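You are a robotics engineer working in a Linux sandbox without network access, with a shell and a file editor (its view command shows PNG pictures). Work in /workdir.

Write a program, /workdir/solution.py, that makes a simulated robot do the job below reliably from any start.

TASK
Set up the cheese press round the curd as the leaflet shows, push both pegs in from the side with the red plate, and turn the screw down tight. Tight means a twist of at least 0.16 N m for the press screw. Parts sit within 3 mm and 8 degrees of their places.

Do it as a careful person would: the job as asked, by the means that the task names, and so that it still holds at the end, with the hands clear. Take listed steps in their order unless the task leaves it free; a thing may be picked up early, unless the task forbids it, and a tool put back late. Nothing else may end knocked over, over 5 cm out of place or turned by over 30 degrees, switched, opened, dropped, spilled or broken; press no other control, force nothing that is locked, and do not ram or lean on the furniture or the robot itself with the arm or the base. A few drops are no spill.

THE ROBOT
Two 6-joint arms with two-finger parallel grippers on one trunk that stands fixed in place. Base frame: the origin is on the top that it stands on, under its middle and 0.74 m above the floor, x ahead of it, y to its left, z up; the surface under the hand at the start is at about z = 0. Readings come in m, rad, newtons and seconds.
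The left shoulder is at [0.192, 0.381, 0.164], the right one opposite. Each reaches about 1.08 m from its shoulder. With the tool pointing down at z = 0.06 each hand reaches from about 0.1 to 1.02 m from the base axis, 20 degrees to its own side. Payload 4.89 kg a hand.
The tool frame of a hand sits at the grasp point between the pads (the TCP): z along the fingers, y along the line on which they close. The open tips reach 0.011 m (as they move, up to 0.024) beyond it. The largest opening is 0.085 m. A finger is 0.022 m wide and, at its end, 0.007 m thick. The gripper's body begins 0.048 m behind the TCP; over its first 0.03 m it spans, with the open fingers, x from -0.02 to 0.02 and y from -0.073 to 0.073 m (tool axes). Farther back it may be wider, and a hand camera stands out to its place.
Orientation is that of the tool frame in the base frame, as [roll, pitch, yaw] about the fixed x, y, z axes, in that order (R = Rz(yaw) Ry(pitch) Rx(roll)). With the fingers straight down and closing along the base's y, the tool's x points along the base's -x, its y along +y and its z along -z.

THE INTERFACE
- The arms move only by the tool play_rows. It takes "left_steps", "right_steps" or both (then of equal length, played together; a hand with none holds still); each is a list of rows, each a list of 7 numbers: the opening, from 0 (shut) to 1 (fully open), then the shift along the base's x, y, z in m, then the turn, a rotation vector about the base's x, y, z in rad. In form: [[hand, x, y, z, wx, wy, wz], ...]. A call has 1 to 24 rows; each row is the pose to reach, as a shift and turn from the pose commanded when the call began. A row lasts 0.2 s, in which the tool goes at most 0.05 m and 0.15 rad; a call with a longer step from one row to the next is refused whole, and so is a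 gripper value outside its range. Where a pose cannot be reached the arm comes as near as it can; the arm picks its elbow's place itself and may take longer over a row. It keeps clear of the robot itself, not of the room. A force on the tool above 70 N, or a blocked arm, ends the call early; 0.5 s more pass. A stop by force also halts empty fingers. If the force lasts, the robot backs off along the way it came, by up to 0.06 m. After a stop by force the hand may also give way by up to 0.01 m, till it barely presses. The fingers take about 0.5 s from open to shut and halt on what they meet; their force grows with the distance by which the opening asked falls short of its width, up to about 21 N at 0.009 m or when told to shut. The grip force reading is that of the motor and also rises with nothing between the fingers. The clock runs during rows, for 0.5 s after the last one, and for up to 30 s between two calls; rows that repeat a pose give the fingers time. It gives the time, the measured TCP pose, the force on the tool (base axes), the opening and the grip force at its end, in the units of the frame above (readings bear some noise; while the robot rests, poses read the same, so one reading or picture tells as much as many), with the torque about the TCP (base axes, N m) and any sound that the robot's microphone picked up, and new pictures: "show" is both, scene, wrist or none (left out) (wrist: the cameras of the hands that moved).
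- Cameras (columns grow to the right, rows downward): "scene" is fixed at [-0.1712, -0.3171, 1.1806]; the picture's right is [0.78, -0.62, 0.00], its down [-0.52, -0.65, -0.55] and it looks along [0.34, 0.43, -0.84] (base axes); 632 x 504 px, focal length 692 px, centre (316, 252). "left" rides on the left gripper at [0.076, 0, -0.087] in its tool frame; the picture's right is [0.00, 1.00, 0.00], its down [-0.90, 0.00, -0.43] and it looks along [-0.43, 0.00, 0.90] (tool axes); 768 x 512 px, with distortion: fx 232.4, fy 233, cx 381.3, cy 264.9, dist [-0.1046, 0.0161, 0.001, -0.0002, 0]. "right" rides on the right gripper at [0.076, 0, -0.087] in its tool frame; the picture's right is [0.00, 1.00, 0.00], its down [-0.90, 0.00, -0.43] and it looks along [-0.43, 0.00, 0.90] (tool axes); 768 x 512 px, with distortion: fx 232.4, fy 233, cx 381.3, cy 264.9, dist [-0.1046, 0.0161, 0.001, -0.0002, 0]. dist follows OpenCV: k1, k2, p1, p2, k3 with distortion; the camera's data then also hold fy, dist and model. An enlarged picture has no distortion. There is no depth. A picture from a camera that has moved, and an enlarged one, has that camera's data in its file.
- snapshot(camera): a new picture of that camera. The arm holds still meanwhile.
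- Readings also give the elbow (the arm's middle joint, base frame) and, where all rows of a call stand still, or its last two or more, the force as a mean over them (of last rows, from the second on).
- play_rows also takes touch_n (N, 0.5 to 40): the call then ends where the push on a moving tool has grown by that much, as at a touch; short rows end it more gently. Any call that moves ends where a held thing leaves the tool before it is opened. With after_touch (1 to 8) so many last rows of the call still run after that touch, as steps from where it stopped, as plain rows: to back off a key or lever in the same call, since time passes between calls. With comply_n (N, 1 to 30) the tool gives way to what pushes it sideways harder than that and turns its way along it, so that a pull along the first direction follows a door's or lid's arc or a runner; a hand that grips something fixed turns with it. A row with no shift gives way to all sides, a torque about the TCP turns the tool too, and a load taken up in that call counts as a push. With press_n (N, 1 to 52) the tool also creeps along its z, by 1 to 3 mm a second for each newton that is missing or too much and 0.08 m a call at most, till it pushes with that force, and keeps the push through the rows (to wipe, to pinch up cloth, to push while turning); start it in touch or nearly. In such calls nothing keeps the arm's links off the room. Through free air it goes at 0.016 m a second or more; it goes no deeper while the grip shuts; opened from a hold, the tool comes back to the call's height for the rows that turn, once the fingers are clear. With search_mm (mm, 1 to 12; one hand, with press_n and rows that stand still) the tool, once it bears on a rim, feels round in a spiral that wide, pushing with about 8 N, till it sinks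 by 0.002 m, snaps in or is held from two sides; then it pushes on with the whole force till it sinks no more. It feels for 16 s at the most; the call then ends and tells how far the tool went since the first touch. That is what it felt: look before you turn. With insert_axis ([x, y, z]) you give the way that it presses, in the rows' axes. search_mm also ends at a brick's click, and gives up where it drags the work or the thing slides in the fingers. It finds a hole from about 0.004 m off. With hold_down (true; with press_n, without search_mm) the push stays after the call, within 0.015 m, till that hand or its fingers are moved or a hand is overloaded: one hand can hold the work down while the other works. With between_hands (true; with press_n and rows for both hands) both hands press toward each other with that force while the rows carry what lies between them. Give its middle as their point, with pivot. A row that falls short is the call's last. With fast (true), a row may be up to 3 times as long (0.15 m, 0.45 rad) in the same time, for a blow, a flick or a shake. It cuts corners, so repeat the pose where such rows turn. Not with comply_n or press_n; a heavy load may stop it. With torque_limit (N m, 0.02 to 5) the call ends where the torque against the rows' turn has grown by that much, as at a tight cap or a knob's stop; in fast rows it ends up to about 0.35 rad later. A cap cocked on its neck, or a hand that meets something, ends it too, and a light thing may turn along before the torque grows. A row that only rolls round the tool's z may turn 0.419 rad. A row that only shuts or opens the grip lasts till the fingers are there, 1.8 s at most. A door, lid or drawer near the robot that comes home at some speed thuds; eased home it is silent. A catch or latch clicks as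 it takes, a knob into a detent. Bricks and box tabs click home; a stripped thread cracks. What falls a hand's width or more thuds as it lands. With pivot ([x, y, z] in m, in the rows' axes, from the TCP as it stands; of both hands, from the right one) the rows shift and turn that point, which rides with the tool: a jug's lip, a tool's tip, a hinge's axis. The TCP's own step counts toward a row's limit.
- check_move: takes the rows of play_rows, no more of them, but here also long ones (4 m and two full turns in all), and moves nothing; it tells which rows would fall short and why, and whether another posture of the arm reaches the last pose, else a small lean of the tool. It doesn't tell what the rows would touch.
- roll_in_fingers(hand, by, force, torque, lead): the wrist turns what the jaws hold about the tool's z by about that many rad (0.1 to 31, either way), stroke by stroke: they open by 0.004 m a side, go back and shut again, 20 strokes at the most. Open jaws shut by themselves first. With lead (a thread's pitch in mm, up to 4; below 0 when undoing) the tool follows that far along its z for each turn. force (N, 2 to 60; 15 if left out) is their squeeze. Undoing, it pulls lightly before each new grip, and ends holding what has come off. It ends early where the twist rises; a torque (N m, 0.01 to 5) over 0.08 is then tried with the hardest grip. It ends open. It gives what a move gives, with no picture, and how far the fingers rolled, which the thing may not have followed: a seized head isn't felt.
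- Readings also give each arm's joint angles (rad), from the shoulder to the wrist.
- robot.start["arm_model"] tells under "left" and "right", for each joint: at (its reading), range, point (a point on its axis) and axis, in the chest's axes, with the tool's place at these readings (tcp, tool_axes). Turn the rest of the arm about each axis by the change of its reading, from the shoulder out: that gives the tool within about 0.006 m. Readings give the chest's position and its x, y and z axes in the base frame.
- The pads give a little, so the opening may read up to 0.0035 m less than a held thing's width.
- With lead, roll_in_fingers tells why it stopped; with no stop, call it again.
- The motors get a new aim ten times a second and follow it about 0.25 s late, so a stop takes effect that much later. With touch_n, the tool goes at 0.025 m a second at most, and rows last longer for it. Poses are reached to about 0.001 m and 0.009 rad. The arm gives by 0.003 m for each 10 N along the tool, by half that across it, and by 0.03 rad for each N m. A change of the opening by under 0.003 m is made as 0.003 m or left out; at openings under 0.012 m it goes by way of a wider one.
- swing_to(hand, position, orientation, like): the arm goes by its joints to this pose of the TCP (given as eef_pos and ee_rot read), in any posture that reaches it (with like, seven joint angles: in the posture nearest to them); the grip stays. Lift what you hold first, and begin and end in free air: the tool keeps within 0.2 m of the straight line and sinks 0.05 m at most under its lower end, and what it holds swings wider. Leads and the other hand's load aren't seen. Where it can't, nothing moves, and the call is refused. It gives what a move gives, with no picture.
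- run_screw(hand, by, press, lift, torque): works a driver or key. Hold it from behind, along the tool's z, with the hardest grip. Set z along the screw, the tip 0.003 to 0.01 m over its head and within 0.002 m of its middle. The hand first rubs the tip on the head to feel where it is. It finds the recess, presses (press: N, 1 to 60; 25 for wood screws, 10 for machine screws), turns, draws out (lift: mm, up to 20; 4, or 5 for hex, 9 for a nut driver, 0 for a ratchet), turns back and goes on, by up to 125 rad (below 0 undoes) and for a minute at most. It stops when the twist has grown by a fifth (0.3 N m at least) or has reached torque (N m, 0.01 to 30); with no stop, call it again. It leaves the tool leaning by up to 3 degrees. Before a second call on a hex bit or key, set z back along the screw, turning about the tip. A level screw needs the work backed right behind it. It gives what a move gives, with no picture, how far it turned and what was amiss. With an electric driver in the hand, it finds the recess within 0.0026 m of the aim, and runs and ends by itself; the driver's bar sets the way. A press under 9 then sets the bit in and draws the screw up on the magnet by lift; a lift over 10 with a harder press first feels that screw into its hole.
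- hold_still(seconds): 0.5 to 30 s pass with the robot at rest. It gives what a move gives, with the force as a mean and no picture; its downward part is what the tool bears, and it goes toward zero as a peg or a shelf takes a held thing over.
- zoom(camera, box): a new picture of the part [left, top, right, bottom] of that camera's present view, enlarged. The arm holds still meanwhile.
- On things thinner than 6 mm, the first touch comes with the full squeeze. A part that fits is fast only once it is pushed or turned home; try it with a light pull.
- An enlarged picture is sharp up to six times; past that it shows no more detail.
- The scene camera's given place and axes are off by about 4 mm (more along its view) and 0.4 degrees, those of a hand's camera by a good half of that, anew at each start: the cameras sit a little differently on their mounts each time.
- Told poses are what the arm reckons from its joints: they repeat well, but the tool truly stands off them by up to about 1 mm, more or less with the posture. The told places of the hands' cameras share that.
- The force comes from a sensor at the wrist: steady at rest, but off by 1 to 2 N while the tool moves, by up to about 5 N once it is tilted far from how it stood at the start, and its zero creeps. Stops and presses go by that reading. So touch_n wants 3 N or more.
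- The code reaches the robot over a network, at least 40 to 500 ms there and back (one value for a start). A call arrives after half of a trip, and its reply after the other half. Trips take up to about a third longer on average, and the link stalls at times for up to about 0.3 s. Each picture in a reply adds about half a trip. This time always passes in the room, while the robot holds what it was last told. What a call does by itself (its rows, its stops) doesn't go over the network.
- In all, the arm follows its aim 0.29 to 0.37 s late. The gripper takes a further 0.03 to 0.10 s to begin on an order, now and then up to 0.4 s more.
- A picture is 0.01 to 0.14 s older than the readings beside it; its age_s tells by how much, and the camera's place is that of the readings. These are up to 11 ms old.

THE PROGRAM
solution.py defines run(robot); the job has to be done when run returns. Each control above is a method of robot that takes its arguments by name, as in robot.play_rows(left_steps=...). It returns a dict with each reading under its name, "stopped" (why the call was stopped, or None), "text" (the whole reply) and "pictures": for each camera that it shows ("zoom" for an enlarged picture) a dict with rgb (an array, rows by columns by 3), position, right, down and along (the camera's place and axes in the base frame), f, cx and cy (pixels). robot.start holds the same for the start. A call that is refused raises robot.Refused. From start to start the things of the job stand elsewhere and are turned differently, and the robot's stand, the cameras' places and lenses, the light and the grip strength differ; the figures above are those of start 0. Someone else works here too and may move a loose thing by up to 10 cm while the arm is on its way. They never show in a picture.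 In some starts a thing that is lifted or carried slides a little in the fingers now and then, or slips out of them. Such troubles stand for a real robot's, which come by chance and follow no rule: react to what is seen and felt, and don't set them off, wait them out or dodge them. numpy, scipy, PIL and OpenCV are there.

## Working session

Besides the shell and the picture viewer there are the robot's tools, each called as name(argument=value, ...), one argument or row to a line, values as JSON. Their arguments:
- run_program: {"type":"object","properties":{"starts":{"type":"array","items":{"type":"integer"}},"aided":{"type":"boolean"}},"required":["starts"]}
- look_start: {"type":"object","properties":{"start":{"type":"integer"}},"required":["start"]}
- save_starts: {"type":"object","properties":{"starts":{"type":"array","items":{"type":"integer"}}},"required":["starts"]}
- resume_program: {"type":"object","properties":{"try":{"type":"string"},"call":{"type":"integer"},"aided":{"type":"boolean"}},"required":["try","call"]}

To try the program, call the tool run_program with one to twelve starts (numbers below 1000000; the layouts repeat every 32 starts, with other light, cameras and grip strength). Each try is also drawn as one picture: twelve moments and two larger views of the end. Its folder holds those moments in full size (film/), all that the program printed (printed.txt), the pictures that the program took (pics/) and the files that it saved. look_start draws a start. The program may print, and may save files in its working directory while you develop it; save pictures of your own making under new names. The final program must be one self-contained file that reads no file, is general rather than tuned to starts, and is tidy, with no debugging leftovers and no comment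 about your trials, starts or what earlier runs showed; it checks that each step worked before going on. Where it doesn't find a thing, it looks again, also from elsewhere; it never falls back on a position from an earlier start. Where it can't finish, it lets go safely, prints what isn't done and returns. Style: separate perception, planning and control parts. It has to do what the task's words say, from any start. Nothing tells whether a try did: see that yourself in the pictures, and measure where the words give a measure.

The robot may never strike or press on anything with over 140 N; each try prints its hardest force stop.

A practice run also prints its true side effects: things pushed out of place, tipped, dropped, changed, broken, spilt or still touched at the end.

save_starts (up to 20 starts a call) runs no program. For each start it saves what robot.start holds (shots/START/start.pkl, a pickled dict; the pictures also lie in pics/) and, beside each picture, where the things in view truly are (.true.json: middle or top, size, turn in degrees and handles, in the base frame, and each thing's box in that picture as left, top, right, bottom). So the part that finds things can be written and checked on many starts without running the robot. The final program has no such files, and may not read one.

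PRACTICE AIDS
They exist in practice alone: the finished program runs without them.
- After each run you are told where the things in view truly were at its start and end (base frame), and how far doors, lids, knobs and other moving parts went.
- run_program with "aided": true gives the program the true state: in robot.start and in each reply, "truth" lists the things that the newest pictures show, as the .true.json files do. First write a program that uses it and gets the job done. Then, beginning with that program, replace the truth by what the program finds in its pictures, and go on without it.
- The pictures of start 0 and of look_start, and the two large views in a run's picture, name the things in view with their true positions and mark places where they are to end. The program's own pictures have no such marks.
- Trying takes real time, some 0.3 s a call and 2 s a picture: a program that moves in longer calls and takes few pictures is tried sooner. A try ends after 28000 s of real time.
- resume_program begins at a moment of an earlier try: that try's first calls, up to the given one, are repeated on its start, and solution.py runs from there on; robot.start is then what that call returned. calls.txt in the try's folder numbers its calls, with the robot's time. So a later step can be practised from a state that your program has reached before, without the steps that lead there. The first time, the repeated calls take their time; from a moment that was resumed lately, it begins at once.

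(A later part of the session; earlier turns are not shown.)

```bash
cd /workdir; cat src/90_main.py; cat dev/mc.py; cat dev/mc_draw.py
```

```text
# ======================================================================================
# The job
# ======================================================================================

# Errors that perception or planning may run into in a state of the table that they were not made for.
UNFORESEEN = (ArithmeticError, AttributeError, LookupError, StopIteration, TypeError, ValueError, cv2.error)


class Job:
    """Works through the leaflet, always doing what the state of the press calls for next."""

    # The setbacks put up with for each part; a pose that the robot would not take counts for a third.
    PATIENCE = 10

    def __init__(self, rig):
        self.rig, self.scene = rig, rig.scene
        self.transfer, self.failed, self.doubtful = None, [], []
        self.setbacks, self.slips, self.pushes, self.calibrations = Counter(), Counter(), Counter(), Counter()
        self.explored = self.tight = False

    def remaining(self):
        """What is still to be done, in words."""
        todo = [f"the {part.kind} is not fitted" for part in self.scene.parts[1:] if not part.fitted]
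        todo += ["a peg is not pushed home" for _ in self.loose_pegs(2.2 * MM)]
        return todo if self.tight else todo + ["the screw is not tight"]

    def loose_pegs(self, gap):
        return [peg for peg in self.scene.of_kind("peg")
                if peg.fitted and all(supports_of(self.scene, "peg", peg.side)) and peg_gap(self.scene, peg) > gap]

    def carry_out(self):
        while self.remaining() or self.doubtful:
            try:
                self.recover()
                self.step()
            except Trouble as trouble:
                self.note(trouble)
            except UNFORESEEN as error:
                where = self.scene.base.middle if self.explored else None
                self.note(Trouble(f"a step could not be worked out: {error!r}", where))

    def count_setback(self, reason, weight=1.0):
        kind = next_kind(self.scene)
        self.setbacks[kind] += weight
        if self.setbacks[kind] > self.PATIENCE * max(KIT.count(kind), 1):
            raise Unfinished(reason)

    def note(self, trouble):
        """Books a trouble. A slip comes by chance, so it tells against a transfer only when it keeps happening."""
        print(f"trouble: {trouble}")
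        self.count_setback(str(trouble), 1 / 3 if isinstance(trouble, OutOfReach) else 1)
        if self.transfer:
            self.slips[self.transfer.thing] += isinstance(trouble, Slipped)
            if self.slips[self.transfer.thing] > 2 or not isinstance(trouble, Slipped):
                self.failed.append(self.transfer)
        if trouble.where is not None and self.explored:
            self.doubtful.append(trouble.where)

    def recover(self):
        """After a trouble: frees the hands, then looks again where there is doubt."""
        transfer, self.transfer = self.transfer, None
        worth_a_retry = transfer and transfer.place.side is not None and sum(t is transfer for t in self.failed) < 2
        for arm in self.rig.arms:
            if transfer or self.doubtful:
                arm.withdraw()
            if arm.load and worth_a_retry and not self.doubtful:
                self.transfer = transfer
                measure_load(arm, [look_at_load(arm)])
                deliver(arm, place_of(self.scene, transfer.thing.kind, transfer.place.side))
                self.transfer = None
            elif arm.load:
                self.doubtful.append(set_aside(arm))
        while self.doubtful:
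            look_again(self.rig, self.doubtful.pop())

    def step(self):
        """Does the next thing: a peg that stands out comes before further parts, and tightening comes last."""
        scene, kind = self.scene, next_kind(self.scene)
        pegs = [peg for peg in self.loose_pegs(1.6 * MM if self.tight else 1.2 * MM) if self.pushes[peg] < 5]
        if any(seat(scene, part) for part in scene.loose() if part.kind == kind):
            return
        if not self.explored:
            explore(self.rig)
            self.explored = True
        elif pegs:
            self.pushes[pegs[0]] += 1
            self.tight &= peg_gap(scene, pegs[0]) < 0.008
            push_home(self.rig, pegs[0])
        elif kind:
            self.fetch(kind)
        elif not self.tight:
            tighten(self.rig)
            self.tight = True
            self.doubtful.append(scene.fitted("beam").middle)
        elif self.remaining():
            raise Unfinished("a peg would not go in further")

    def fetch(self, kind):
        """Makes one transfer towards fitting a part of this kind."""
        for arm in self.rig.arms:
            if not arm.camera.calibrated and self.calibrations[arm] < 2 and arm.can_face(self.scene.base.middle):
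                self.calibrations[arm] += 1
                calibrate(arm)
        if not any(part.kind == kind for part in self.scene.loose()):
            search_table(self.rig, [])
        parts = [part for part in self.scene.loose() if part.kind == kind]
        if not parts:
            raise Unfinished(f"the {kind} was not found")
        for self.scene.trim in (0.0, 5 * MM):
            self.transfer = transfer = plan_step(self.rig, kind, self.failed)
            if transfer:
                break
        else:
            cornered = next((part for part in parts if shove_clear(self.rig, part)), parts[0])
            raise Trouble(f"no way was found to take the {kind} where it lay", cornered.middle)
        if transfer.place.side is None:
            self.count_setback(f"moving things about did not help with the {kind}")
        transfer.arm.other.park(transfer.parking)
        take(transfer.arm, transfer.thing, transfer.grasp, transfer.tool)
        deliver(transfer.arm, transfer.place)
        if kind == "peg" and transfer.thing.fitted:
            check_peg(transfer.arm, transfer.thing)
        if kind == "screw" and transfer.thing.fitted:
            self.doubtful.append(self.scene.fitted("beam").middle)
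        self.transfer = None

    def leave(self):
        """Puts down whatever is still held and takes both hands clear."""
        for arm in self.rig.arms:
            with suppress(Trouble, *UNFORESEEN):
                arm.withdraw()
                if arm.load:
                    set_aside(arm)
        for arm in self.rig.arms:
            with suppress(Trouble, *UNFORESEEN):
                arm.park()


def run(robot):
    job = Job(Rig(robot))
    try:
        job.carry_out()
    except (Trouble, Unfinished) as reason:
        print(f"giving up: {reason}")
    job.leave()
    print("not done: " + "; ".join(job.remaining()) if job.remaining() else "the press is set up, pegged and tight")
# dropped parts at random, often in touch with things: is there a way on?  python dev/mc.py make OUT kinds n | run FILE.. 
exec(open('/workdir/dev/offline.py').read())
from scipy.optimize import minimize
def setq(arm,q):
    a=np.array(arm.rig.state[arm.name+'_joint angles'],float); a[Kinematics.JOINTS]=q; arm.rig.state[arm.name+'_joint angles']=a
    T=arm.kinematics.forward(q); arm.rig.state[arm.name+'_eef_pos']=T[:3,3]; arm.rig.state[arm.name+'_ee_rot']=Rotation.from_matrix(T[:3,:3]).as_euler('xyz')
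RIGS={}
def stage(s,kind,second):
    if s not in RIGS:
        rig=rig_of(s); RIGS[s]=rig,[t.T for t in rig.scene.parts+rig.scene.bystanders]
        for arm in rig.arms: setq(arm,arm.parking())
    rig,Ts=RIGS[s]; S=rig.scene
    for t,T in zip(S.parts+S.bystanders,Ts): t.T,t.fitted,t.side=T,False,0
    S.left_edge=max(S.of_kind('saucer')[0].middle[1]+0.22,0.45) if S.of_kind('saucer')[0].T is not None else 0.55
    k=KIT.index(kind)+(second if KIT.count(kind)>1 else 0)
    for i,th in enumerate(S.parts[1:k],1):
        pl=open_places(S,th.kind)[(s+i)%2 if len(open_places(S,th.kind))>1 else 0]; th.T=pl.T; th.fitted=True; th.side=pl.side
    return rig,S,S.parts[k]
def make(kind,rng):
    while True:
        s=int(rng.integers(20)); second=int(rng.integers(2)); rig,S,th=stage(s,kind,second)
        if th.T is None or S.base.T is None: continue
        rests=rests_of(kind); i=int(rng.integers(len(rests)))
        if kind in('peg','screw'): i=1
        if kind=='post' and i==0: i=1
        goal=open_places(S,kind)[0].T[:2,3]; rolls=abs(rests[i][2,2])<0.9 and kind not in FOLDS
        p=th.middle[:2]+min(rng.uniform(0,1.2),1)*(goal-th.middle[:2])+rng.normal(0,0.06 if rolls else 0.03,2)
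        P0=apply(rests[i],skin_of(kind)[0][::3])
        def pose_at(v): return shift(v[0]/10,v[1]/10,0)@turn(Z,v[2])
        def free(v):
            P=apply(pose_at(v),P0); return np.minimum(S.distance(P,0.02,[th]),np.min([c.depth(P) for c in S.stand],0))
        for _ in range(300):
            v=np.array([*(10*(p+rng.normal(0,0.003*_**0.8,2))),rng.uniform(0,7)])
            if free(v).min()>0.001: break
        else: continue
        gap=rng.uniform(0.0003,0.004); step=0.1
        for _ in range(120):
            w=v+rng.normal(0,1,3)*[step,step,3*step]*rng.uniform(0,1)**2
            if np.linalg.norm(w[:2]/10-p)<np.linalg.norm(v[:2]/10-p) and free(w).min()>gap: v=w
        T=pose_at(v)@rests[i]
        if 0<apply(T,th.body.middle)[0]<0.68 and T[1,3]<S.left_edge-0.02: return dict(s=s,kind=kind,second=second,T=T,rest=i,gap=free(v).min())
def solve(case):
    rig,S,th=stage(case['s'],case['kind'],case['second']); th.T=case['T']; kind=th.kind; out=[]
    for other in S.loose():
        if other.kind==kind and other is not th and 0: pass
    for k in range(7):
        others=[o for o in S.loose() if o.kind==kind and o is not th]
        P=plan_any(rig,kind) if 'plan_any' in globals() else plan_step(rig,kind,[])
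        if P is None:
            if not sim_shove(rig,th,out): return False,out
            continue
        out.append(f'{P.thing.kind}:{P.arm.name[0]}{P.cost:.1f}/g{P.grasp.cost:.1f}')
        P.thing.T=P.place.T
        if P.place.side is not None:
            P.thing.fitted,P.thing.side=True,P.place.side
            if P.thing is th: return True,out
        elif leans(P.thing.kind,P.thing.T): T2=levelled(P.thing.kind,P.thing.T); P.thing.T=shift(-lowest_point(P.thing.kind,T2)*Z)@T2
    return False,out+['loop']
def sim_shove(rig,th,out):
    for way in shoves_for(rig.scene,th)[:10]:
        if best_hand(rig,lambda arm: best_shove(arm,th,way)):
            th.T=shift(way)@th.T; out.append(f'shove{np.linalg.norm(way)*1000:.0f}'); return True
    return False
if os.path.exists('/workdir/dev/mc_hooks.py'): exec(open('/workdir/dev/mc_hooks.py').read())
if __name__=='__main__':
    if sys.argv[1]=='make':
        rng=np.random.default_rng(int(sys.argv[5]) if sys.argv[5:] else 0)
        pickle.dump([make(k,rng) for k in sys.argv[3].split(',') for _ in range(int(sys.argv[4]))],open(sys.argv[2],'wb'))
    else:
        cases=pickle.load(open(sys.argv[2],'rb')); ids=eval(sys.argv[3]) if sys.argv[3:] else range(len(cases))
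        for i in ids:
            if i>=len(cases): break
            c=cases[i]; t0=time.time(); ok,out=solve(c)
            print(i,'ok  ' if ok else 'FAIL',c['s'],c['kind'],c['rest'],c['T'][:2,3].round(2),f"gap{c['gap']*1000:.0f}",*out,f'{time.time()-t0:.0f}s',flush=True)
import sys; A=sys.argv[1:]; __name__='x'
exec(open('/workdir/dev/mc.py').read())
exec(open('/workdir/dev/why.py').read().split("if __name__")[0].split('\n',3)[3])
cases=pickle.load(open(A[0],'rb')); ims=[]
for i in eval(A[1]):
    c=cases[i]; rig,S,th=stage(c['s'],c['kind'],c['second']); th.T=c['T']
    im=draw_top(S,th.middle,0.2,340); cv2.putText(im,str(i),(5,18),0,0.6,(0,0,255),2); cv2.rectangle(im,(0,0),(339,339),(128,128,128)); ims.append(im)
mont(ims,'/tmp/m.png',5,1)
```

```bash
cd /workdir; cat src/52_routes.py src/22_robot_shapes.py src/24_parts.py
```

```text
# ======================================================================================
# Planning: clearance and routes
# ======================================================================================

Load = namedtuple("Load", "thing T")

# With less room than this, a pose or route is a last resort.
SCANT = 0.003


def within_berth(free, berth):
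    """The room beside a part of the robot; all the berth counts as scant room, for the arm may well be let in there."""
    over, band = free - LEAST_BERTH + SCANT, berth - LEAST_BERTH + SCANT
    return over - np.clip(over, 0, band) * (1 - SCANT / band)


@lru_cache(None)
def load_spheres(kind):
    points = BODIES[kind].skin(7 * MM)[0]
    points = points[np.linspace(0, len(points) - 1, min(len(points), 140)).astype(int)]
    return np.column_stack([points, np.zeros(len(points)), np.full(len(points), 0.5 * MM)])


class Mover:
    """One arm with a given opening and load, checked against the scene."""

    LINK_SPHERES = (4, 12, 4, 12, 5, 4, 4)
    LINK_MARGINS = np.repeat([0.004, 0.01, 0.012, 0.012, 0.012, 0.012, 0.012], LINK_SPHERES)

    def __init__(self, scene, kinematics, gap, load=None, ignore=(), others=()):
        self.scene, self.kinematics, self.others = scene, kinematics, list(others)
        self.ignore = set(ignore) | ({load.thing} if load else set())
        self.hand = hand_spheres(round(gap / MM))
        self.robot_spheres = sum(self.LINK_SPHERES) + len(self.hand)
        if load:
            carried = load_spheres(load.thing.kind)
            self.hand = np.vstack([self.hand, np.column_stack([apply(load.T, carried[:, :3]), carried[:, 3:]])])

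    def spheres(self, q):
        """Centres (pose, sphere, 3), radii and margins of the spheres that stand for arm, hand and load."""
        centres, radii = [], []
        for (start, end, radius), n in zip(arm_capsules(self.kinematics, q), self.LINK_SPHERES):
            centres.append(start[:, None] + np.linspace(0, 1, n)[:, None] * (end - start)[:, None])
            radii += [radius] * n
        tool = self.kinematics.chain(q)["tool"]
        centres.append(np.einsum("nij,sj->nsi", tool[:, :3, :3], self.hand[:, :3]) + tool[:, None, :3, 3])
        return (np.concatenate(centres, 1), np.append(radii, self.hand[:, 3]),
                np.append(self.LINK_MARGINS, self.hand[:, 4]))

    def room(self, q, floor=1.0):
        """For rows of joint angles: the room left beyond the margins; that over the table counts `floor` times."""
        q = np.atleast_2d(q)
        room = np.full(len(q), -1.0)
        usable = ~np.isnan(q).any(1)
        if not usable.any():
            return room
        centres, radii, margins = self.spheres(q[usable])
        needed = radii + margins
        free = self.scene.distance(centres, needed + 0.03, self.ignore) - needed
        free = np.minimum(free, floor * (centres[..., 2] - needed))
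        links = np.cumsum(self.LINK_SPHERES)
        robot = np.arange(len(radii)) < self.robot_spheres

        def beside(spheres, gaps, berth):
            free[:, spheres] = np.minimum(free[:, spheres], within_berth(
                gaps - needed[spheres], np.where(robot[spheres], berth, LEAST_BERTH)))

        for capsule in self.scene.stand + self.others:
            spheres = slice(0 if capsule in self.others else links[2], None)
            beside(spheres, capsule.depth(centres[:, spheres]), capsule.berth)
        upper_arm, lower_arm = slice(0, links[1]), np.r_[links[2] + 3:links[3]:2, links[3]:links[4]]
        from_wrist, hand = slice(links[4], None), links[6] + np.flatnonzero(self.hand[:, :2].any(1))
        for outer, inner in ((from_wrist, upper_arm), (hand, lower_arm)):
            apart = np.linalg.norm(centres[:, outer, None] - centres[:, None, inner], axis=-1)
            beside(outer, (apart - radii[inner]).min(2), OWN_BERTH)
        room[usable] = free.min(1)
        return room

    def room_on(self, lines, leeway=0.0):
        """The least room on each line of tool poses; negative also where a joint would have to jump."""
        q = self.kinematics.solve(lines.reshape(-1, 4, 4)).reshape(*lines.shape[:2], 6)
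        room = np.where(np.abs(np.diff(q, axis=1, prepend=q[:, :1])).max((1, 2)) < 0.5, 1.0, -1.0)
        for steps in (q[:, :1], q[:, 1:]):
            live = room >= 0
            if live.any() and steps.shape[1]:
                found = self.room(steps[live].reshape(-1, 6), 8).reshape(live.sum(), -1)
                room[live] = np.minimum(room[live], found.min(1) + leeway)
        return room

    def route(self, start, goal, spare=(0.02, 0.009, SCANT, 0.0), thorough=True):
        """Legs (arrays of joint angles) that lead from one posture to another, low and with room to spare."""
        k = self.kinematics
        end_room = self.room([start, goal])

        def clear(legs, wanted):
            q = np.vstack(legs)
            if np.isnan(q).any():
                return False
            tool = k.chain(q)["tool"][:, :3, 3]
            limit = np.full(len(q), wanted)
            for end, room in zip((0, -1), end_room):
                away = np.linalg.norm(tool - tool[end], axis=1) + 0.1 * np.abs(q - q[end]).max(1)
                limit = np.minimum(limit, min(room, 0.004) - MM + 0.2 * np.maximum(away - 0.03, 0))
            return all((self.room(q[s]) >= limit[s]).all() for s in (slice(3, None, 6), slice(None)))

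        def raised(c, high, far=None):
            c = c.copy()
            c[2] = max(c[2], high)
            c[1] = min(c[1] if far is None else far, np.sqrt(max(0.79 ** 2 - c[2] ** 2, 0)))
            return c

        def candidates(a, b):
            heights = min(a[2], b[2]) + np.array([0.04, 0.08, 0.12, 0.16, 0.2, 0.25, 0.3, 0.36])
            for high in heights:
                yield [a, raised(a, high), raised(b, high), b]
            for high, far in itertools.product(heights[1::2], (0.35, 0.5, 0.22)):
                yield [a, raised(a, high), raised(a, high, far), raised(b, high, far), raised(b, high), b]
            rng = np.random.default_rng(0)
            for _ in range(40 * thorough):
                via = raised(a + rng.uniform(-0.2, 1.2, 6) * (b - a), rng.uniform(0.25, 0.5), rng.uniform(0.2, 0.6))
                yield [a, raised(a, a[2] + rng.uniform(0, 0.25)), via, raised(b, b[2] + rng.uniform(0, 0.25)), b]

        ends = k.to_polar(start), k.to_polar(goal)
        exits = [self.clear_above(end) for end in ends]
        for wanted in spare:
            for corners in itertools.chain([ends], candidates(*exits)):
                corners = [ends[0], *corners, ends[1]]
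                legs = [k.sweep(c, d) for c, d in zip(corners, corners[1:]) if np.abs(c - d).max() > 1e-4]
                if not legs or clear(legs, wanted):
                    return legs
        return None

    def clear_above(self, polar):
        """A polar posture itself if the hand can rise from it, or else the nearest one beside it from which it can."""
        steps = [np.zeros(6)] + [size * np.array([pan, far, 0, 0, 0, 0]) for size in (0.04, 0.08, 0.14)
                                 for pan, far in ((0, 1), (0, -1), (2, 0), (-2, 0), (1.5, 1), (-1.5, 1), (1.5, -1), (-1.5, -1))]
        least = min(self.room(self.kinematics.from_polar(polar[None]))[0], 0.004) - MM
        for step in steps:
            rise = np.array([0, 0, np.clip(0.35 - polar[2], 0, 0.16), 0, 0, 0])
            way = np.vstack([np.linspace(polar, polar + step, 6), np.linspace(polar + step, polar + step + rise, 7)])
            if self.room(self.kinematics.from_polar(way)).min() >= least:
                return polar + step
        return polar
# ======================================================================================
# The robot's own shape
# ======================================================================================

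FULL_GAP, PAD_GIVE = 0.0853, 1.3 * MM
CAMERA_MOUNT = frame((0.0756, 0, -0.087), (-0.4307, 0, 0.9025), Y)
TOOL_DOWN = frame((0, 0, 0), -Z, -X)

# The robot may stop an arm that comes nearer than this to its own shoulder and column, a column's foot, or the other arm.
OWN_BERTH, FOOT_BERTH, OTHER_BERTH, LEAST_BERTH = 0.028, 0.042, 0.034, 0.005


def finger_reach(gap):
    """How far the finger tips stand beyond the tool's origin at an opening."""
    return 0.011 - 0.044 + np.sqrt(0.0575 ** 2 - (0.037 - (FULL_GAP - gap) / 2) ** 2)


def bar(a, b, width, thickness):
    """A link of the gripper, between two points (y, z) of the tool frame."""
    a, b = np.array([0, *a]), np.array([0, *b])
    half = np.array([width, thickness, thickness]) / 2
    return Block(-half, half + np.linalg.norm(b - a) * Z, radius=0.45 * thickness, place=frame(a, b - a, X))


def finger_pads(gap):
    y, tip = gap / 2, finger_reach(gap)
    return [Block((-0.011, y, tip - 0.038), (0.011, y + 0.0073, tip), place=turn(Z, a)) for a in (0, np.pi)]


@lru_cache(None)
def gripper_body(gap_mm):
    """The gripper in the tool frame, for an opening in whole millimetres."""
    gap = gap_mm * MM
    y, tip, shut = gap / 2, finger_reach(gap), 1 - gap / FULL_GAP
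    solids = finger_pads(gap)
    elbow = (0.063 - 0.012 * shut ** 1.5, -0.088 + 0.024 * shut)
    for a in (0, np.pi):
        solids.append(Block((-0.008, y + 0.007, tip - 0.045), (0.008, y + 0.0138, tip - 0.0065), place=turn(Z, a)))
    for s in (-1, 1):
        inner, outer = (s * (y + 0.0075), tip - 0.043), (s * (y + 0.026), tip - 0.051)
        solids += [bar(inner, (s * 0.013, -0.078), 0.036, 0.012), bar(inner, outer, 0.026, 0.012),
                   bar(outer, (s * elbow[0], elbow[1]), 0.027, 0.013)]
    solids += [Block((-0.017, -0.022, -0.075), (0.017, 0.022, -0.049)),
               Block((-0.02, -0.05, -0.095), (0.02, 0.05, -0.066), radius=0.012)]
    return Body(solids)


def spheres_in(block):
    """Spheres (x, y, z, radius) that fill a block."""
    radius = block.half.min()
    ticks = [np.linspace(lo + radius, hi - radius, int(np.ceil((hi - lo - 2 * radius) / (1.9 * radius) - 0.01)) + 1)
             for lo, hi in zip(block.low, block.high)]
    centres = apply(block.place, list(itertools.product(*ticks)))
    return np.column_stack([centres, np.full(len(centres), radius)])


@lru_cache(None)
def hand_spheres(gap_mm):
    """Rows of (x, y, z, radius, margin) that stand for the gripper and its camera."""
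    solids = gripper_body(gap_mm).solids
    corners = np.vstack([pad.corners() for pad in solids[:2]])
    groups = [(np.column_stack([corners, np.zeros(len(corners))]), MM),
              (np.vstack([spheres_in(s) for s in solids[:4]]), 1.2 * MM),
              (np.vstack([spheres_in(s) for s in solids[4:]]), 3 * MM),
              (np.array([[0, 0, -0.105, 0.04], [0, 0, -0.135, 0.043], [-0.042, 0, -0.105, 0.022],
                         [0.05, 0, -0.11, 0.02], [0.082, -0.01, -0.099, 0.024], [0.082, 0.01, -0.099, 0.024]]), 8 * MM)]
    return np.vstack([np.column_stack([rows, np.full(len(rows), margin)]) for rows, margin in groups])


def arm_capsules(kinematics, q):
    """The arm's links as (start, end, radius), from the shoulder to the wrist, for rows of joint angles."""
    c = kinematics.chain(q)
    side, link, elbow, wrist, knuckle = (c[k] for k in ("side", "link", "elbow", "wrist", "knuckle"))
    base, tool_z = kinematics.base + 0 * side, c["tool"][:, :3, 2]
    offset = kinematics.shoulder_offset * side
    return [(base + 0.05 * side, base + 0.158 * side, 0.062), (base + offset, elbow + offset, 0.052),
            (elbow + 0.02 * side, elbow + 0.155 * side, 0.06), (elbow, wrist, 0.042),
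            (wrist - 0.015 * side, wrist + 0.11 * side, 0.042), (knuckle - 0.11 * link, knuckle, 0.042),
            (knuckle - 0.02 * tool_z, knuckle + 0.085 * tool_z, 0.042)]


def stand_capsules(bases):
    """What of the robot never moves: the arms' columns and the camera pole between them."""
    found = [((0, 0, 0), (0, 0, 0.03), 0.05), ((-0.08, 0, 0.075), (0.025, 0, 0.075), 0.035),
             ((-0.01, 0, 0.08), (-0.2, 0, 0.9), 0.025)]
    for base in bases:
        foot = base * [1, 1, 0]
        found += [(foot, foot + 0.016 * Z, 0.078), (foot + 0.054 * Z, foot + 0.056 * Z, 0.062, FOOT_BERTH),
                  (foot + 0.062 * Z, base + 0.015 * Z, 0.062, OWN_BERTH)]
    return [Capsule(*c) for c in found]


class Capsule:
    """A round-ended rod in the base frame; it screens and collides like a body, and arms give it a berth."""

    def __init__(self, start, end, thickness, berth=LEAST_BERTH):
        self.start, self.span = np.ravel(start).astype(float), np.ravel(end) - np.ravel(start)
        self.thickness, self.berth = thickness, berth
        self.middle = self.start + self.span / 2
        self.radius = np.linalg.norm(self.span) / 2 + thickness

    def depth(self, points, within=None):
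        p = points - self.start
        p = p - np.clip(p @ self.span / (self.span @ self.span), 0, 1)[..., None] * self.span
        return np.sqrt(np.einsum("...i,...i", p, p)) - self.thickness
# ======================================================================================
# The kit: each part's shape in millimetres, with z up as it stands in the finished press
# ======================================================================================


def profile(colour, *vertices, **options):
    return Lathe([tuple(MM * v for v in vertex) for vertex in vertices], colour, **options)


def plank(half_x, half_y, low, high, colour="wood", x=0.0, y=0.0, radius=0.0, bevel=None, place=None):
    return Block(MM * np.array([x - half_x, y - half_y, low]), MM * np.array([x + half_x, y + half_y, high]),
                 colour, MM * radius, bevel and tuple(MM * v for v in bevel), place)


def tipped(degrees, axis=X):
    return turn(axis, np.radians(degrees))


BASE_TOP, POST_SPAN = 0.036, 0.088
POST_FOOT, POST_SHOULDER, POST_HOLE = 0.024, 0.143, 0.171
BEAM_SIDE, PEG_SHAFT, PEG_LENGTH = 0.018, 0.0452, 0.0612
SCREW_KNOB, SCREW_PITCH = 0.08, 1.75 * MM
CURD_WIDTH = 0.056

# The drainer's floor mirrors the lamps, so it is given no colour.
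BODIES = {
    "base": Body([plank(118, 68, 0, 36, radius=3), plank(40, 0.4, 6, 30, "red", y=-68),
                  profile("wood", (52, 36), (56.8, 36), (56, 40.8), (53.4, 40.8), (52, 38))],
                 [plank(9, 10.1, 11, 36, x=x) for x in (-88, 88)]),
    "dish": Body([profile("steel", (0, 0), (50, 0), (58, 24), (55.8, 24), (48.6, 3.8), (42, 3.8), (41.2, 7.9),
                          (39.8, 7.9), (38.8, 3.8), (0, 3.8))]),
    "drainer": Body([profile("blue", (34.1, 0), (38, 0), (38, 18), (35.3, 18), (34.1, 16), (34.1, 5)),
                     profile(None, (0, 0), (36, 0), (36, 5), (0, 5))]),
    "curd": Body([profile("cream", (0, 0), (28, 0, 3.9), (28, 36, 3.9), (0, 36))]),
    "hoop": Body([profile("white", (29.8, 0), (33.4, 0), (33.4, 51.8, 0.8), (29.8, 51.8))]),
    "follower": Body([profile("blue", (0, 0), (29.4, 0), (29.4, 10), (11, 10), (11, 30.5), (9.6, 33), (0, 33))]),
    "block": Body([profile("brown", (0, 11.7), (11.5, 11.7), (12, 0), (20, 0), (19.7, 24, 2.5), (0, 24)),
                   profile("brass", (0, 24), (11, 24), (11, 25.6), (0, 25.6))]),
    "post": Body([plank(14, 15, 24, 143, radius=2), plank(8.7, 9.8, 0, 24), plank(9, 10, 143, 191, bevel=(1.9, 2.4))],
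                 [profile(None, (0, -10), (4.1, -10), (4.1, 10), (0, 10), place=shift(POST_HOLE * Z) @ tipped(90))]),
    "beam": Body([plank(112, 18, 0, 23.5, radius=2),
                  profile("brass", (6.4, 23.5), (14, 23.5), (14, 28.2), (7.8, 28.2), (6.4, 26.2))],
                 [plank(9.3, 10.3, 0, 23.5, x=x) for x in (-88, 88)]
                 + [profile(None, (0, -1), (6.3, -1), (6.3, 30), (0, 30))]),
    "peg": Body([profile("red", (0, 0), (2.35, 0), (3.82, 4.5), (3.82, 45.2), (7.82, 45.2), (7.82, 58.4, 1), (6.6, 61.2),
                         (0, 61.2))], spacing=1.5 * MM),
    "screw": Body([profile("steel", (0, 0), (4.85, 0), (4.85, 2.4), (5.6, 3.3), (5.6, 60.5), (0, 60.5), roughness=1.8),
                   profile("black", (0, 60.5), (9.7, 60.5), (9.7, 68.5), (20, 71.9), (0, 71.9)),
                   Star(25.55 * MM, 71.9 * MM, 88.1 * MM, 4 * MM, 6, 2.15 * MM, "black")], spacing=2 * MM),
    "leaflet": Body([plank(210, 152, -1, 0, "paper", y=152, place=shift(-0.0965 * Y) @ tipped(60.6)),
                     plank(210, 73, 0, 80, None, y=23), plank(210, 42, 80, 160, None, y=38),
                     plank(210, 12, 160, 230, None, y=47)], spacing=10 * MM),
    "holder": Body([plank(88, 32, 0, 34, "brown", radius=2)], spacing=5 * MM),
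    "rest": Body([plank(34, 30, 0, 5, "brown"), plank(34, 14, 5, 14, "brown", y=10)]),
    "saucer": Body([profile("green", (0, 0), (44, 0), (45.5, 8), (0, 8))]),
}

KIT = ("base", "dish", "drainer", "curd", "hoop", "follower", "block", "post", "post", "beam", "peg", "peg", "screw")
BYSTANDERS = ("leaflet", "leaflet", "holder", "rest", "saucer")

# How many equal turns about z leave a thing the same; the others are round.
FOLDS = {"base": 1, "post": 2, "beam": 2, "leaflet": 1, "holder": 2, "rest": 1}
REVERSIBLE = ("curd", "hoop")

# The ways in which a thing can rest besides upright.
TOPPLED = {"curd": [tipped(90)], "hoop": [tipped(90)], "block": [tipped(90), tipped(180)],
           "follower": [tipped(132), tipped(180)], "post": [tipped(90), tipped(90, Y)], "beam": [tipped(90)],
           "peg": [tipped(83.7), tipped(180)], "screw": [tipped(75.3), tipped(180)]}


@lru_cache(None)
def skin_of(kind):
    """Points on a thing's outside, with their normals and colours."""
    body = BODIES[kind]
    return body.skin(np.clip(body.radius / 14, 2 * MM, 20 * MM))


def lowest_point(kind, T):
    body = BODIES[kind]
    ridges = body.ridges
    return (apply(T, ridges.point)[:, 2] - ridges.radius).min()


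def set_down(kind, R, floor=0.0):
    """The pose of a thing so turned, with its middle over the origin and its lowest point on a floor."""
    T = R @ shift(-BODIES[kind].middle)
    return shift((floor - lowest_point(kind, T)) * Z) @ T


@lru_cache(None)
def rests_of(kind):
    """The poses in which a thing rests on the bare table."""
    return [set_down(kind, R) for R in [np.eye(4)] + TOPPLED.get(kind, [])]


@lru_cache(None)
def perches_of(kind):
    """Poses, roughly, in which a thing that has fallen may lie on other things or lean against them."""
    if kind not in KIT[1:]:
        return []
    turns = [np.eye(4)] + TOPPLED.get(kind, [])
    slopes = [tipped(slope, Y if kind == "beam" else X) @ R for slope in (-50, -32, -15, 15, 32, 50) for R in turns[:3]]
    return ([set_down(kind, R, floor) for floor in (0.018, 0.038, 0.06, 0.085) for R in turns]
            + [set_down(kind, R, floor) for floor in (0.0, 0.036) for R in slopes])


def levelled(kind, T):
    """The pose nearest to T, about the same middle, in which a thing would rest on a level surface."""
    up = T[2, :3]
    if kind in FOLDS:
        ups = np.vstack([np.eye(3), -np.eye(3)])
    else:
        heights = {sign * rest[2, 2] for rest in rests_of(kind) for sign in ((1, -1) if kind in REVERSIBLE else (1,))}
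        ups = np.array([np.append(np.sqrt(1 - min(z * z, 1)) * unit(up[:2] + 1e-9), z) for z in heights])
    return T @ turn_about(BODIES[kind].middle, swing(ups[np.argmax(ups @ up)], up))


def leans(kind, T):
    """Whether a thing stands otherwise than it would on a level surface."""
    return not close_to(T, levelled(kind, T), np.inf, 0.05)


def symmetries(kind):
    """The turns that leave a thing the same."""
    count = FOLDS.get(kind, 24)
    turns = [turn(Z, 2 * np.pi * k / count) for k in range(count)]
    if kind in REVERSIBLE:
        turns += [T @ turn_about(BODIES[kind].middle, np.pi * X) for T in turns]
    return np.array(turns)


def corners_of(body, T):
    return apply(T, list(itertools.product(*zip(body.low, body.high))))
```

```bash
cd /workdir; cat src/40_scene.py
```

```text
# ======================================================================================
# Perception: what is known of the table
# ======================================================================================

OPEN_PADS = Body([Block((-0.011, 0.04255, -0.027), (0.011, 0.04915, 0.0104), place=turn(Z, a)) for a in (0, np.pi)],
                 spacing=1.5 * MM)


class Thing:
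    """A thing of a known kind. T is its pose, or None while it is in a hand or its whereabouts are unknown.

    A part that sits in the press is `fitted`; `side` then tells the two posts and the two pegs apart."""

    def __init__(self, kind):
        self.kind, self.body = kind, BODIES[kind]
        self.T, self.held, self.fitted, self.side = None, False, False, 0

    @property
    def middle(self):
        return apply(self.T, self.body.middle)

    @property
    def corners(self):
        return corners_of(self.body, self.T)


class Scene:
    """The kit's parts, the other known things, and a map of whatever else stands on the table.

    The map draws things some millimetres too large; `trim` of that is taken off when a part can't be had otherwise."""

    LOW, HIGH, CELL = np.array([-0.1, -0.95, 0.0]), np.array([0.7, 0.9, 0.4]), 0.005

    # The wall beyond the table, the table's length, and the edge of the open door as seen from the table's left end.
    WALL, LENGTH, DOOR = 0.715, 1.92, frame((-0.06, 0.1, 0), Z, (0.369, 0.929, 0))

    def __init__(self, bases):
        self.parts = [Thing(kind) for kind in KIT]
        self.bystanders = [Thing(kind) for kind in BYSTANDERS]
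        self.base = self.parts[0]
        self.bases, self.stand = bases, stand_capsules(bases)
        self.left_edge = 0.45
        self.heights = self.clutter = None
        self.trim = 0.0

    def known(self, ignore=()):
        return [thing for thing in self.parts + self.bystanders if thing.T is not None and thing not in ignore]

    def scenery(self, ignore=()):
        return [(thing.body, thing.T) for thing in self.known(ignore)]

    def of_kind(self, *kinds):
        return [thing for thing in self.parts + self.bystanders if thing.kind in kinds]

    def missing(self):
        return [part for part in self.parts if part.T is None and not part.held]

    def loose(self):
        return [part for part in self.parts[1:] if part.T is not None and not part.fitted]

    def fitted(self, kind, side=0):
        return next((part for part in self.parts if part.fitted and part.kind == kind and part.side == side), None)

    def press(self):
        return [self.base] + [part for part in self.parts if part.fitted]

    def move_press(self, T):
        """Puts the base at a new pose, together with all that sits on it."""
        change = T @ inverse(self.base.T)
        for part in self.press():
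            part.T = change @ part.T

    def distance_to_room(self, points):
        """How far points are from the walls, the curtain at the table's right end, and the door and its handle at its left."""
        x, y, z = points.T
        along, behind, _ = apply(inverse(shift(self.left_edge * Y) @ self.DOOR), points).T
        right = y - self.left_edge + self.LENGTH
        curtain, door = beyond(x + 0.08, right - 0.17), beyond(-along - 0.025, -behind - 0.01)
        return np.min([self.WALL - x, right, curtain, door, beyond(0.03 - along, -behind - 0.075, z - 0.3)], 0)

    def distance(self, points, within, ignore=()):
        """How far points are from all things and from the room; a lower bound beyond `within`."""
        flat = points.reshape(-1, 3)
        within = np.broadcast_to(within, points.shape[:-1]).ravel()
        free = self.distance_to_room(flat)
        low = np.flatnonzero(flat[:, 2] < 0.29 + within)
        if self.clutter is not None:
            cells = (flat[low] - self.LOW) / self.CELL
            free[low] = np.minimum(free[low], ndimage.map_coordinates(self.clutter, cells.T, order=1, mode="nearest") + self.trim)
        for thing in self.known(ignore):
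            offset = flat[low] - thing.middle
            near = low[np.einsum("ij,ij->i", offset, offset) < (thing.body.radius + within[low]) ** 2]
            if len(near):
                free[near] = np.minimum(free[near], thing.body.depth(apply(inverse(thing.T), flat[near]), within[near]))
        return free.reshape(points.shape[:-1])

    # ---- finding things anew

    def bears(self, sighting):
        """Whether a thing so seen would be within the room and lie on the table or against something."""
        points = apply(sighting.T, skin_of(sighting.kind)[0])
        flat = points[:, 2].min() < 5 * MM and not leans(sighting.kind, sighting.T)
        return self.distance_to_room(points).min() > -0.015 and (flat or self.distance(points, 0.02).min() < 8 * MM)

    def lowered(self, kind, T):
        """The pose at which a thing, lowered from some way over the pose T, meets the table or another thing."""
        heights = np.arange(0.09, -0.06, -2 * MM)
        points = apply(T, skin_of(kind)[0][::3]) + heights[:, None, None] * Z
        blocked = np.minimum(self.distance(points, 2 * MM), points[..., 2]).min(1) < -MM
        return shift(heights[max(np.argmax(np.append(blocked, True)) - 1, 0)] * Z) @ T

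    def find_at(self, thing, poses, views):
        """Looks for a missing thing at and about some poses, where its colours may not set it off from its neighbours."""
        kind, scenery = thing.kind, self.scenery()
        near = nearest_views(views, kind, poses[0], scenery, 4)
        if len(near) > 1:
            sightings = [settle(kind, T, near, scenery, give=30) for T in poses]
            best = best_of([Sighting(kind, None)] + [s for s in sightings if s.score > DOUBTFUL and self.bears(s)
                                                     and all(overlap(s, other) < 0.1 for other in self.known())])
            thing.T = best.T

    def find(self, things, views, least, low=LOW, high=HIGH, propped=None):
        """Looks in the views for those of the things whose whereabouts are unknown."""
        things = [thing for thing in things if thing.T is None and not thing.held]
        kinds = [thing.kind for thing in things]
        for sighting in find_things(views, kinds, self.known(), low[:2], high[:2], least, propped) if things else ():
            next(thing for thing in things if thing.kind == sighting.kind and thing.T is None).T = sighting.T

    def take_stock(self, views):
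        """Finds all things in views of the whole table: first the plainest, which serve to align the cameras."""
        for thing in self.known():
            thing.T = None
        self.find(self.of_kind("base", "hoop", "dish", "drainer", "holder", "saucer"), views, 0.58)
        landmarks = {thing: resting_guess(thing.kind, thing.T) for thing in self.known()}
        if len(landmarks) > 2:
            fit_edges(list(landmarks.values()), views, (), (5 * MM, 2.5 * MM, 1.5 * MM), list({view.camera for view in views}))
        for thing, guess in landmarks.items():
            thing.T = guess.T
        self.find(self.of_kind("leaflet", "beam", "base"), views, 0.55)
        for least in (0.65, 0.52):
            self.find(self.parts + self.bystanders, views, least)
        self.map_rest(views)

    def face_base(self, views):
        """Turns the base's pose so that the red plate is on its -y side; tells whether the views leave no doubt of that."""
        poses = [self.base.T, self.base.T @ turn(Z, np.pi)]
        red = [red_plate_seen(T, views, self.scenery([self.base])) for T in poses]
        self.base.T = poses[int(np.argmax(red))]
        return max(red) > 0.6 + 4 * min(red)

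    def map_rest(self, views):
        """Maps the table's left edge and all that is not among the known things."""
        self.left_edge, heights = map_table(views, self.known(), self.LOW[:2], self.HIGH[:2], self.CELL)
        self.set_clutter(heights, self.known())

    def footprint(self, thing):
        """A mask of the table's cells that a thing covers."""
        covered = np.zeros(np.round((self.HIGH - self.LOW)[:2] / self.CELL).astype(int), np.uint8)
        cells = np.round((apply(thing.T, skin_of(thing.kind)[0]) - self.LOW) / self.CELL).astype(np.int32)
        return cv2.fillConvexPoly(covered, cv2.convexHull(cells[:, [1, 0]].copy()), 1) > 0

    def set_clutter(self, heights, explained):
        """Takes heights over the table's cells as obstacles, except at the things that explain them."""
        covered = np.any([heights < 0] + [self.footprint(thing) for thing in explained], 0)
        self.heights = np.where(ndimage.binary_dilation(covered, iterations=3), 0, heights)
        levels = np.arange(0, self.HIGH[2], self.CELL, np.float32)
        squared = np.ones((*heights.shape, len(levels)), np.float32)
        for z in levels[levels < self.heights.max()]:
            beside = (ndimage.distance_transform_edt(self.heights <= z) * self.CELL).astype(np.float32)
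            np.minimum(squared, beside[..., None] ** 2 + np.maximum(levels - z, 0) ** 2, out=squared)
        self.clutter = np.sqrt(squared) - self.CELL / 2

    # ---- keeping known things up to date

    def refit(self, thing, views, spread=0.01, give=1.0, load=(), least=DOUBTFUL):
        """Fits a thing from its last pose, keeps the result if it is believable, and gives its score."""
        give *= 6 if leans(thing.kind, thing.T) and not thing.fitted else 1
        scenery = self.scenery([thing]) + list(load)

        def tried(poses):
            return [settle(thing.kind, T, views, scenery, spread, give) for T in poses]

        sighting = track(thing.kind, thing.T, views, scenery, spread, give)
        if thing.kind in ("peg", "screw") and thing.fitted:
            sighting = unless_bettered(sighting, tried(thing.T @ shift(k * 0.005 * Z) for k in range(-5, 5) if k))
        if thing.kind == "screw":
            sighting = unless_bettered(sighting, tried(sighting.T @ tipped(degrees, Z) for degrees in (15, 30, 45)))
        score = max(sighting.score, sighting.support - 0.3)
        if score > least:
            if thing is self.base:
                self.move_press(sighting.T)
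            thing.T = sighting.T
        return score

    def relocate(self, thing, views):
        """Looks for a loose thing at and near its last pose; tells whether it was found."""
        scenery, middle = self.scenery([thing]), thing.middle[:2]
        best = best_of([polish(settle(thing.kind, thing.T, views, scenery), views, scenery)]
                       + find_things(views, [thing.kind], self.known([thing]), middle - 0.25, middle + 0.25, DOUBTFUL))
        if best.score > DOUBTFUL:
            thing.T = best.T
        return best.score > DOUBTFUL

    def press_stands(self, views, load=()):
        """Whether the views plainly show the press at its last pose: by its beam if that is on, or else by its base."""
        beam = self.fitted("beam")
        return (beam is not None and self.refit(beam, views, 0.0015, 0.5, load, SURE) > SURE
                or self.refit(self.base, views, 0.003, load=load, least=0.85) > 0.85)

    def relocate_press(self, views, load=()):
        """Looks for the base, with all that sits on it, at and near its last pose; tells whether it was found."""
        last, others = self.base.T, self.known(self.press())
        riders = [(part.body, inverse(last) @ part.T) for part in self.press()[1:]]
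        layers = Layers(views, [unexplained(view, others) for view in views], last[:2, 3] - 0.3, last[:2, 3] + 0.3)

        def fit(T, *spreads):
            for spread in spreads:
                scenery = self.scenery(self.press()) + list(load) + [(body, T @ rider) for body, rider in riders]
                sighting = track("base", T, views, scenery, spread)
                T = sighting.T
            return sighting

        starts = [T if T[:3, 0] @ last[:3, 0] > 0 else T @ turn(Z, np.pi)
                  for _, T, *_ in candidates(layers, "base", rests_of("base")[0], 4)]
        best = unless_bettered(fit(last, 0.003), [fit(T, 0.01, 0.003) for T in [last] + starts])
        if best.score > DOUBTFUL:
            self.move_press(best.T)
        return best.score > DOUBTFUL

    def calibrate(self, camera, carrier, views):
        """Fits a camera's mount to views of the base and of the open pads; tells whether the result is sound."""
        before = camera.correction
        base = resting_guess("base", self.base.T)
        pads = Guess(OPEN_PADS, np.eye(4), [0.4 * MM, 0.1 * MM, 0.5 * MM, 0.002, 0.002, 0.002], np.eye(4), carrier)
        fit_edges([base, pads], views, self.scenery([self.base]), (6 * MM, 3 * MM, 1.5 * MM, MM, 0.6 * MM), [camera])
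        if base.support < SURE:
            camera.correction = before
            return False
        self.move_press(base.T)
        camera.calibrated = True
        return True

    def showing(self, thing, views, low, high):
        """The views that show a thing best, if there are several and it lies within a region."""
        near = nearest_views(views, thing.kind, thing.T, self.scenery([thing]), 4)
        return near if len(near) > 1 and np.all((thing.middle > low) & (thing.middle < high)) else []

    def colour_seen(self, thing, views):
        return colour_match(thing.kind, thing.T, views, self.scenery([thing]))

    def check_seated(self, part, views):
        """Books a fitted part as loose if it is plainly seen off its place.

        The drainer may ride on the ring in the dish; it shows little of its colour there, and is told by its edges alone."""
        scenery = self.scenery([part])
        if part.kind == "drainer":
            starts = [part.T] + [shift(apply(turn(Z, k * np.pi / 3), [0.008, 0, 2 * MM])) @ part.T for k in range(6)]
            best = max((settle("drainer", T, views, scenery, 0.004, 5) for T in starts), key=lambda sighting: sighting.support)
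            plain = best.support > max(0.72, settle("drainer", part.T, views, scenery, 0.5 * MM, 0.5).support + 0.1)
        else:
            best = track(part.kind, part.T, views, scenery, 0.006, 3)
            plain = best.score > 0.65
        if plain and np.linalg.norm((apply(best.T, part.body.middle) - part.middle) * [1, 1, 0.4]) > 2 * MM:
            part.T, part.fitted = best.T, False

    def holds_curd(self, thing):
        """Whether a thing is the drainer with the curd in it, which hides too much of it for its colour to tell."""
        curd, = self.of_kind("curd")
        return thing.kind == "drainer" and curd.T is not None and np.linalg.norm(curd.middle - thing.middle) < 0.025

    def review_press(self, views, low, high):
        """Follows the base if it has moved, and books those of its parts that have left their places as loose or missing."""
        near = self.showing(self.base, views, low, high)
        if near and not self.press_stands(near):
            self.relocate_press(views)
        top = self.press()[-1]
        exposed = self.of_kind("drainer", "curd") if top.kind == "curd" else [top]
        for part in self.press()[:0:-1]:
            near, scenery = self.showing(part, views, low, high), self.scenery([part])
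            if not near or part.kind in ("drainer", "curd", "follower") and part not in exposed + self.press()[-1:]:
                continue
            if part.kind in ("beam", "peg", "screw"):
                self.refit(part, near, 0.002, 3 if part.kind == "screw" else 0.5)
            elif part in exposed:
                self.check_seated(part, near)
            if self.colour_seen(part, near) < 0.25 and track(part.kind, part.T, near, scenery, MM).support < 0.45:
                part.T, part.fitted = None, False
        top.fitted = all(part.fitted for part in exposed)

    def review(self, views, low=LOW, high=HIGH):
        """Brings up to date what fresh views show of a region: things may have been moved, knocked or dropped."""
        self.review_press([view for view in views if view.camera.calibrated] or views, low, high)
        doubted = {}
        for thing in self.known(self.press()):
            near = self.showing(thing, views, low, high)
            if near and not self.holds_curd(thing) and self.refit(thing, near) < 0.6:
                doubted[thing] = thing.T if self.colour_seen(thing, near) > 0.5 else None
                thing.T = None
        for least, propped in ((0.65, None), (0.6, self.bears), (0.52, None)):
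            self.find(self.missing() + [thing for thing in doubted if thing in self.bystanders], views, least, low, high, propped)
        for thing, T in doubted.items():
            if thing.T is None and T is not None and all(overlap(Sighting(thing.kind, T), o) < 0.1 for o in self.known()):
                thing.T = T
        if self.heights is not None:
            mapped = [thing for thing in self.known() if np.mean(self.heights[self.footprint(thing)] > 0) > 0.5]
            self.set_clutter(self.heights, mapped)
```

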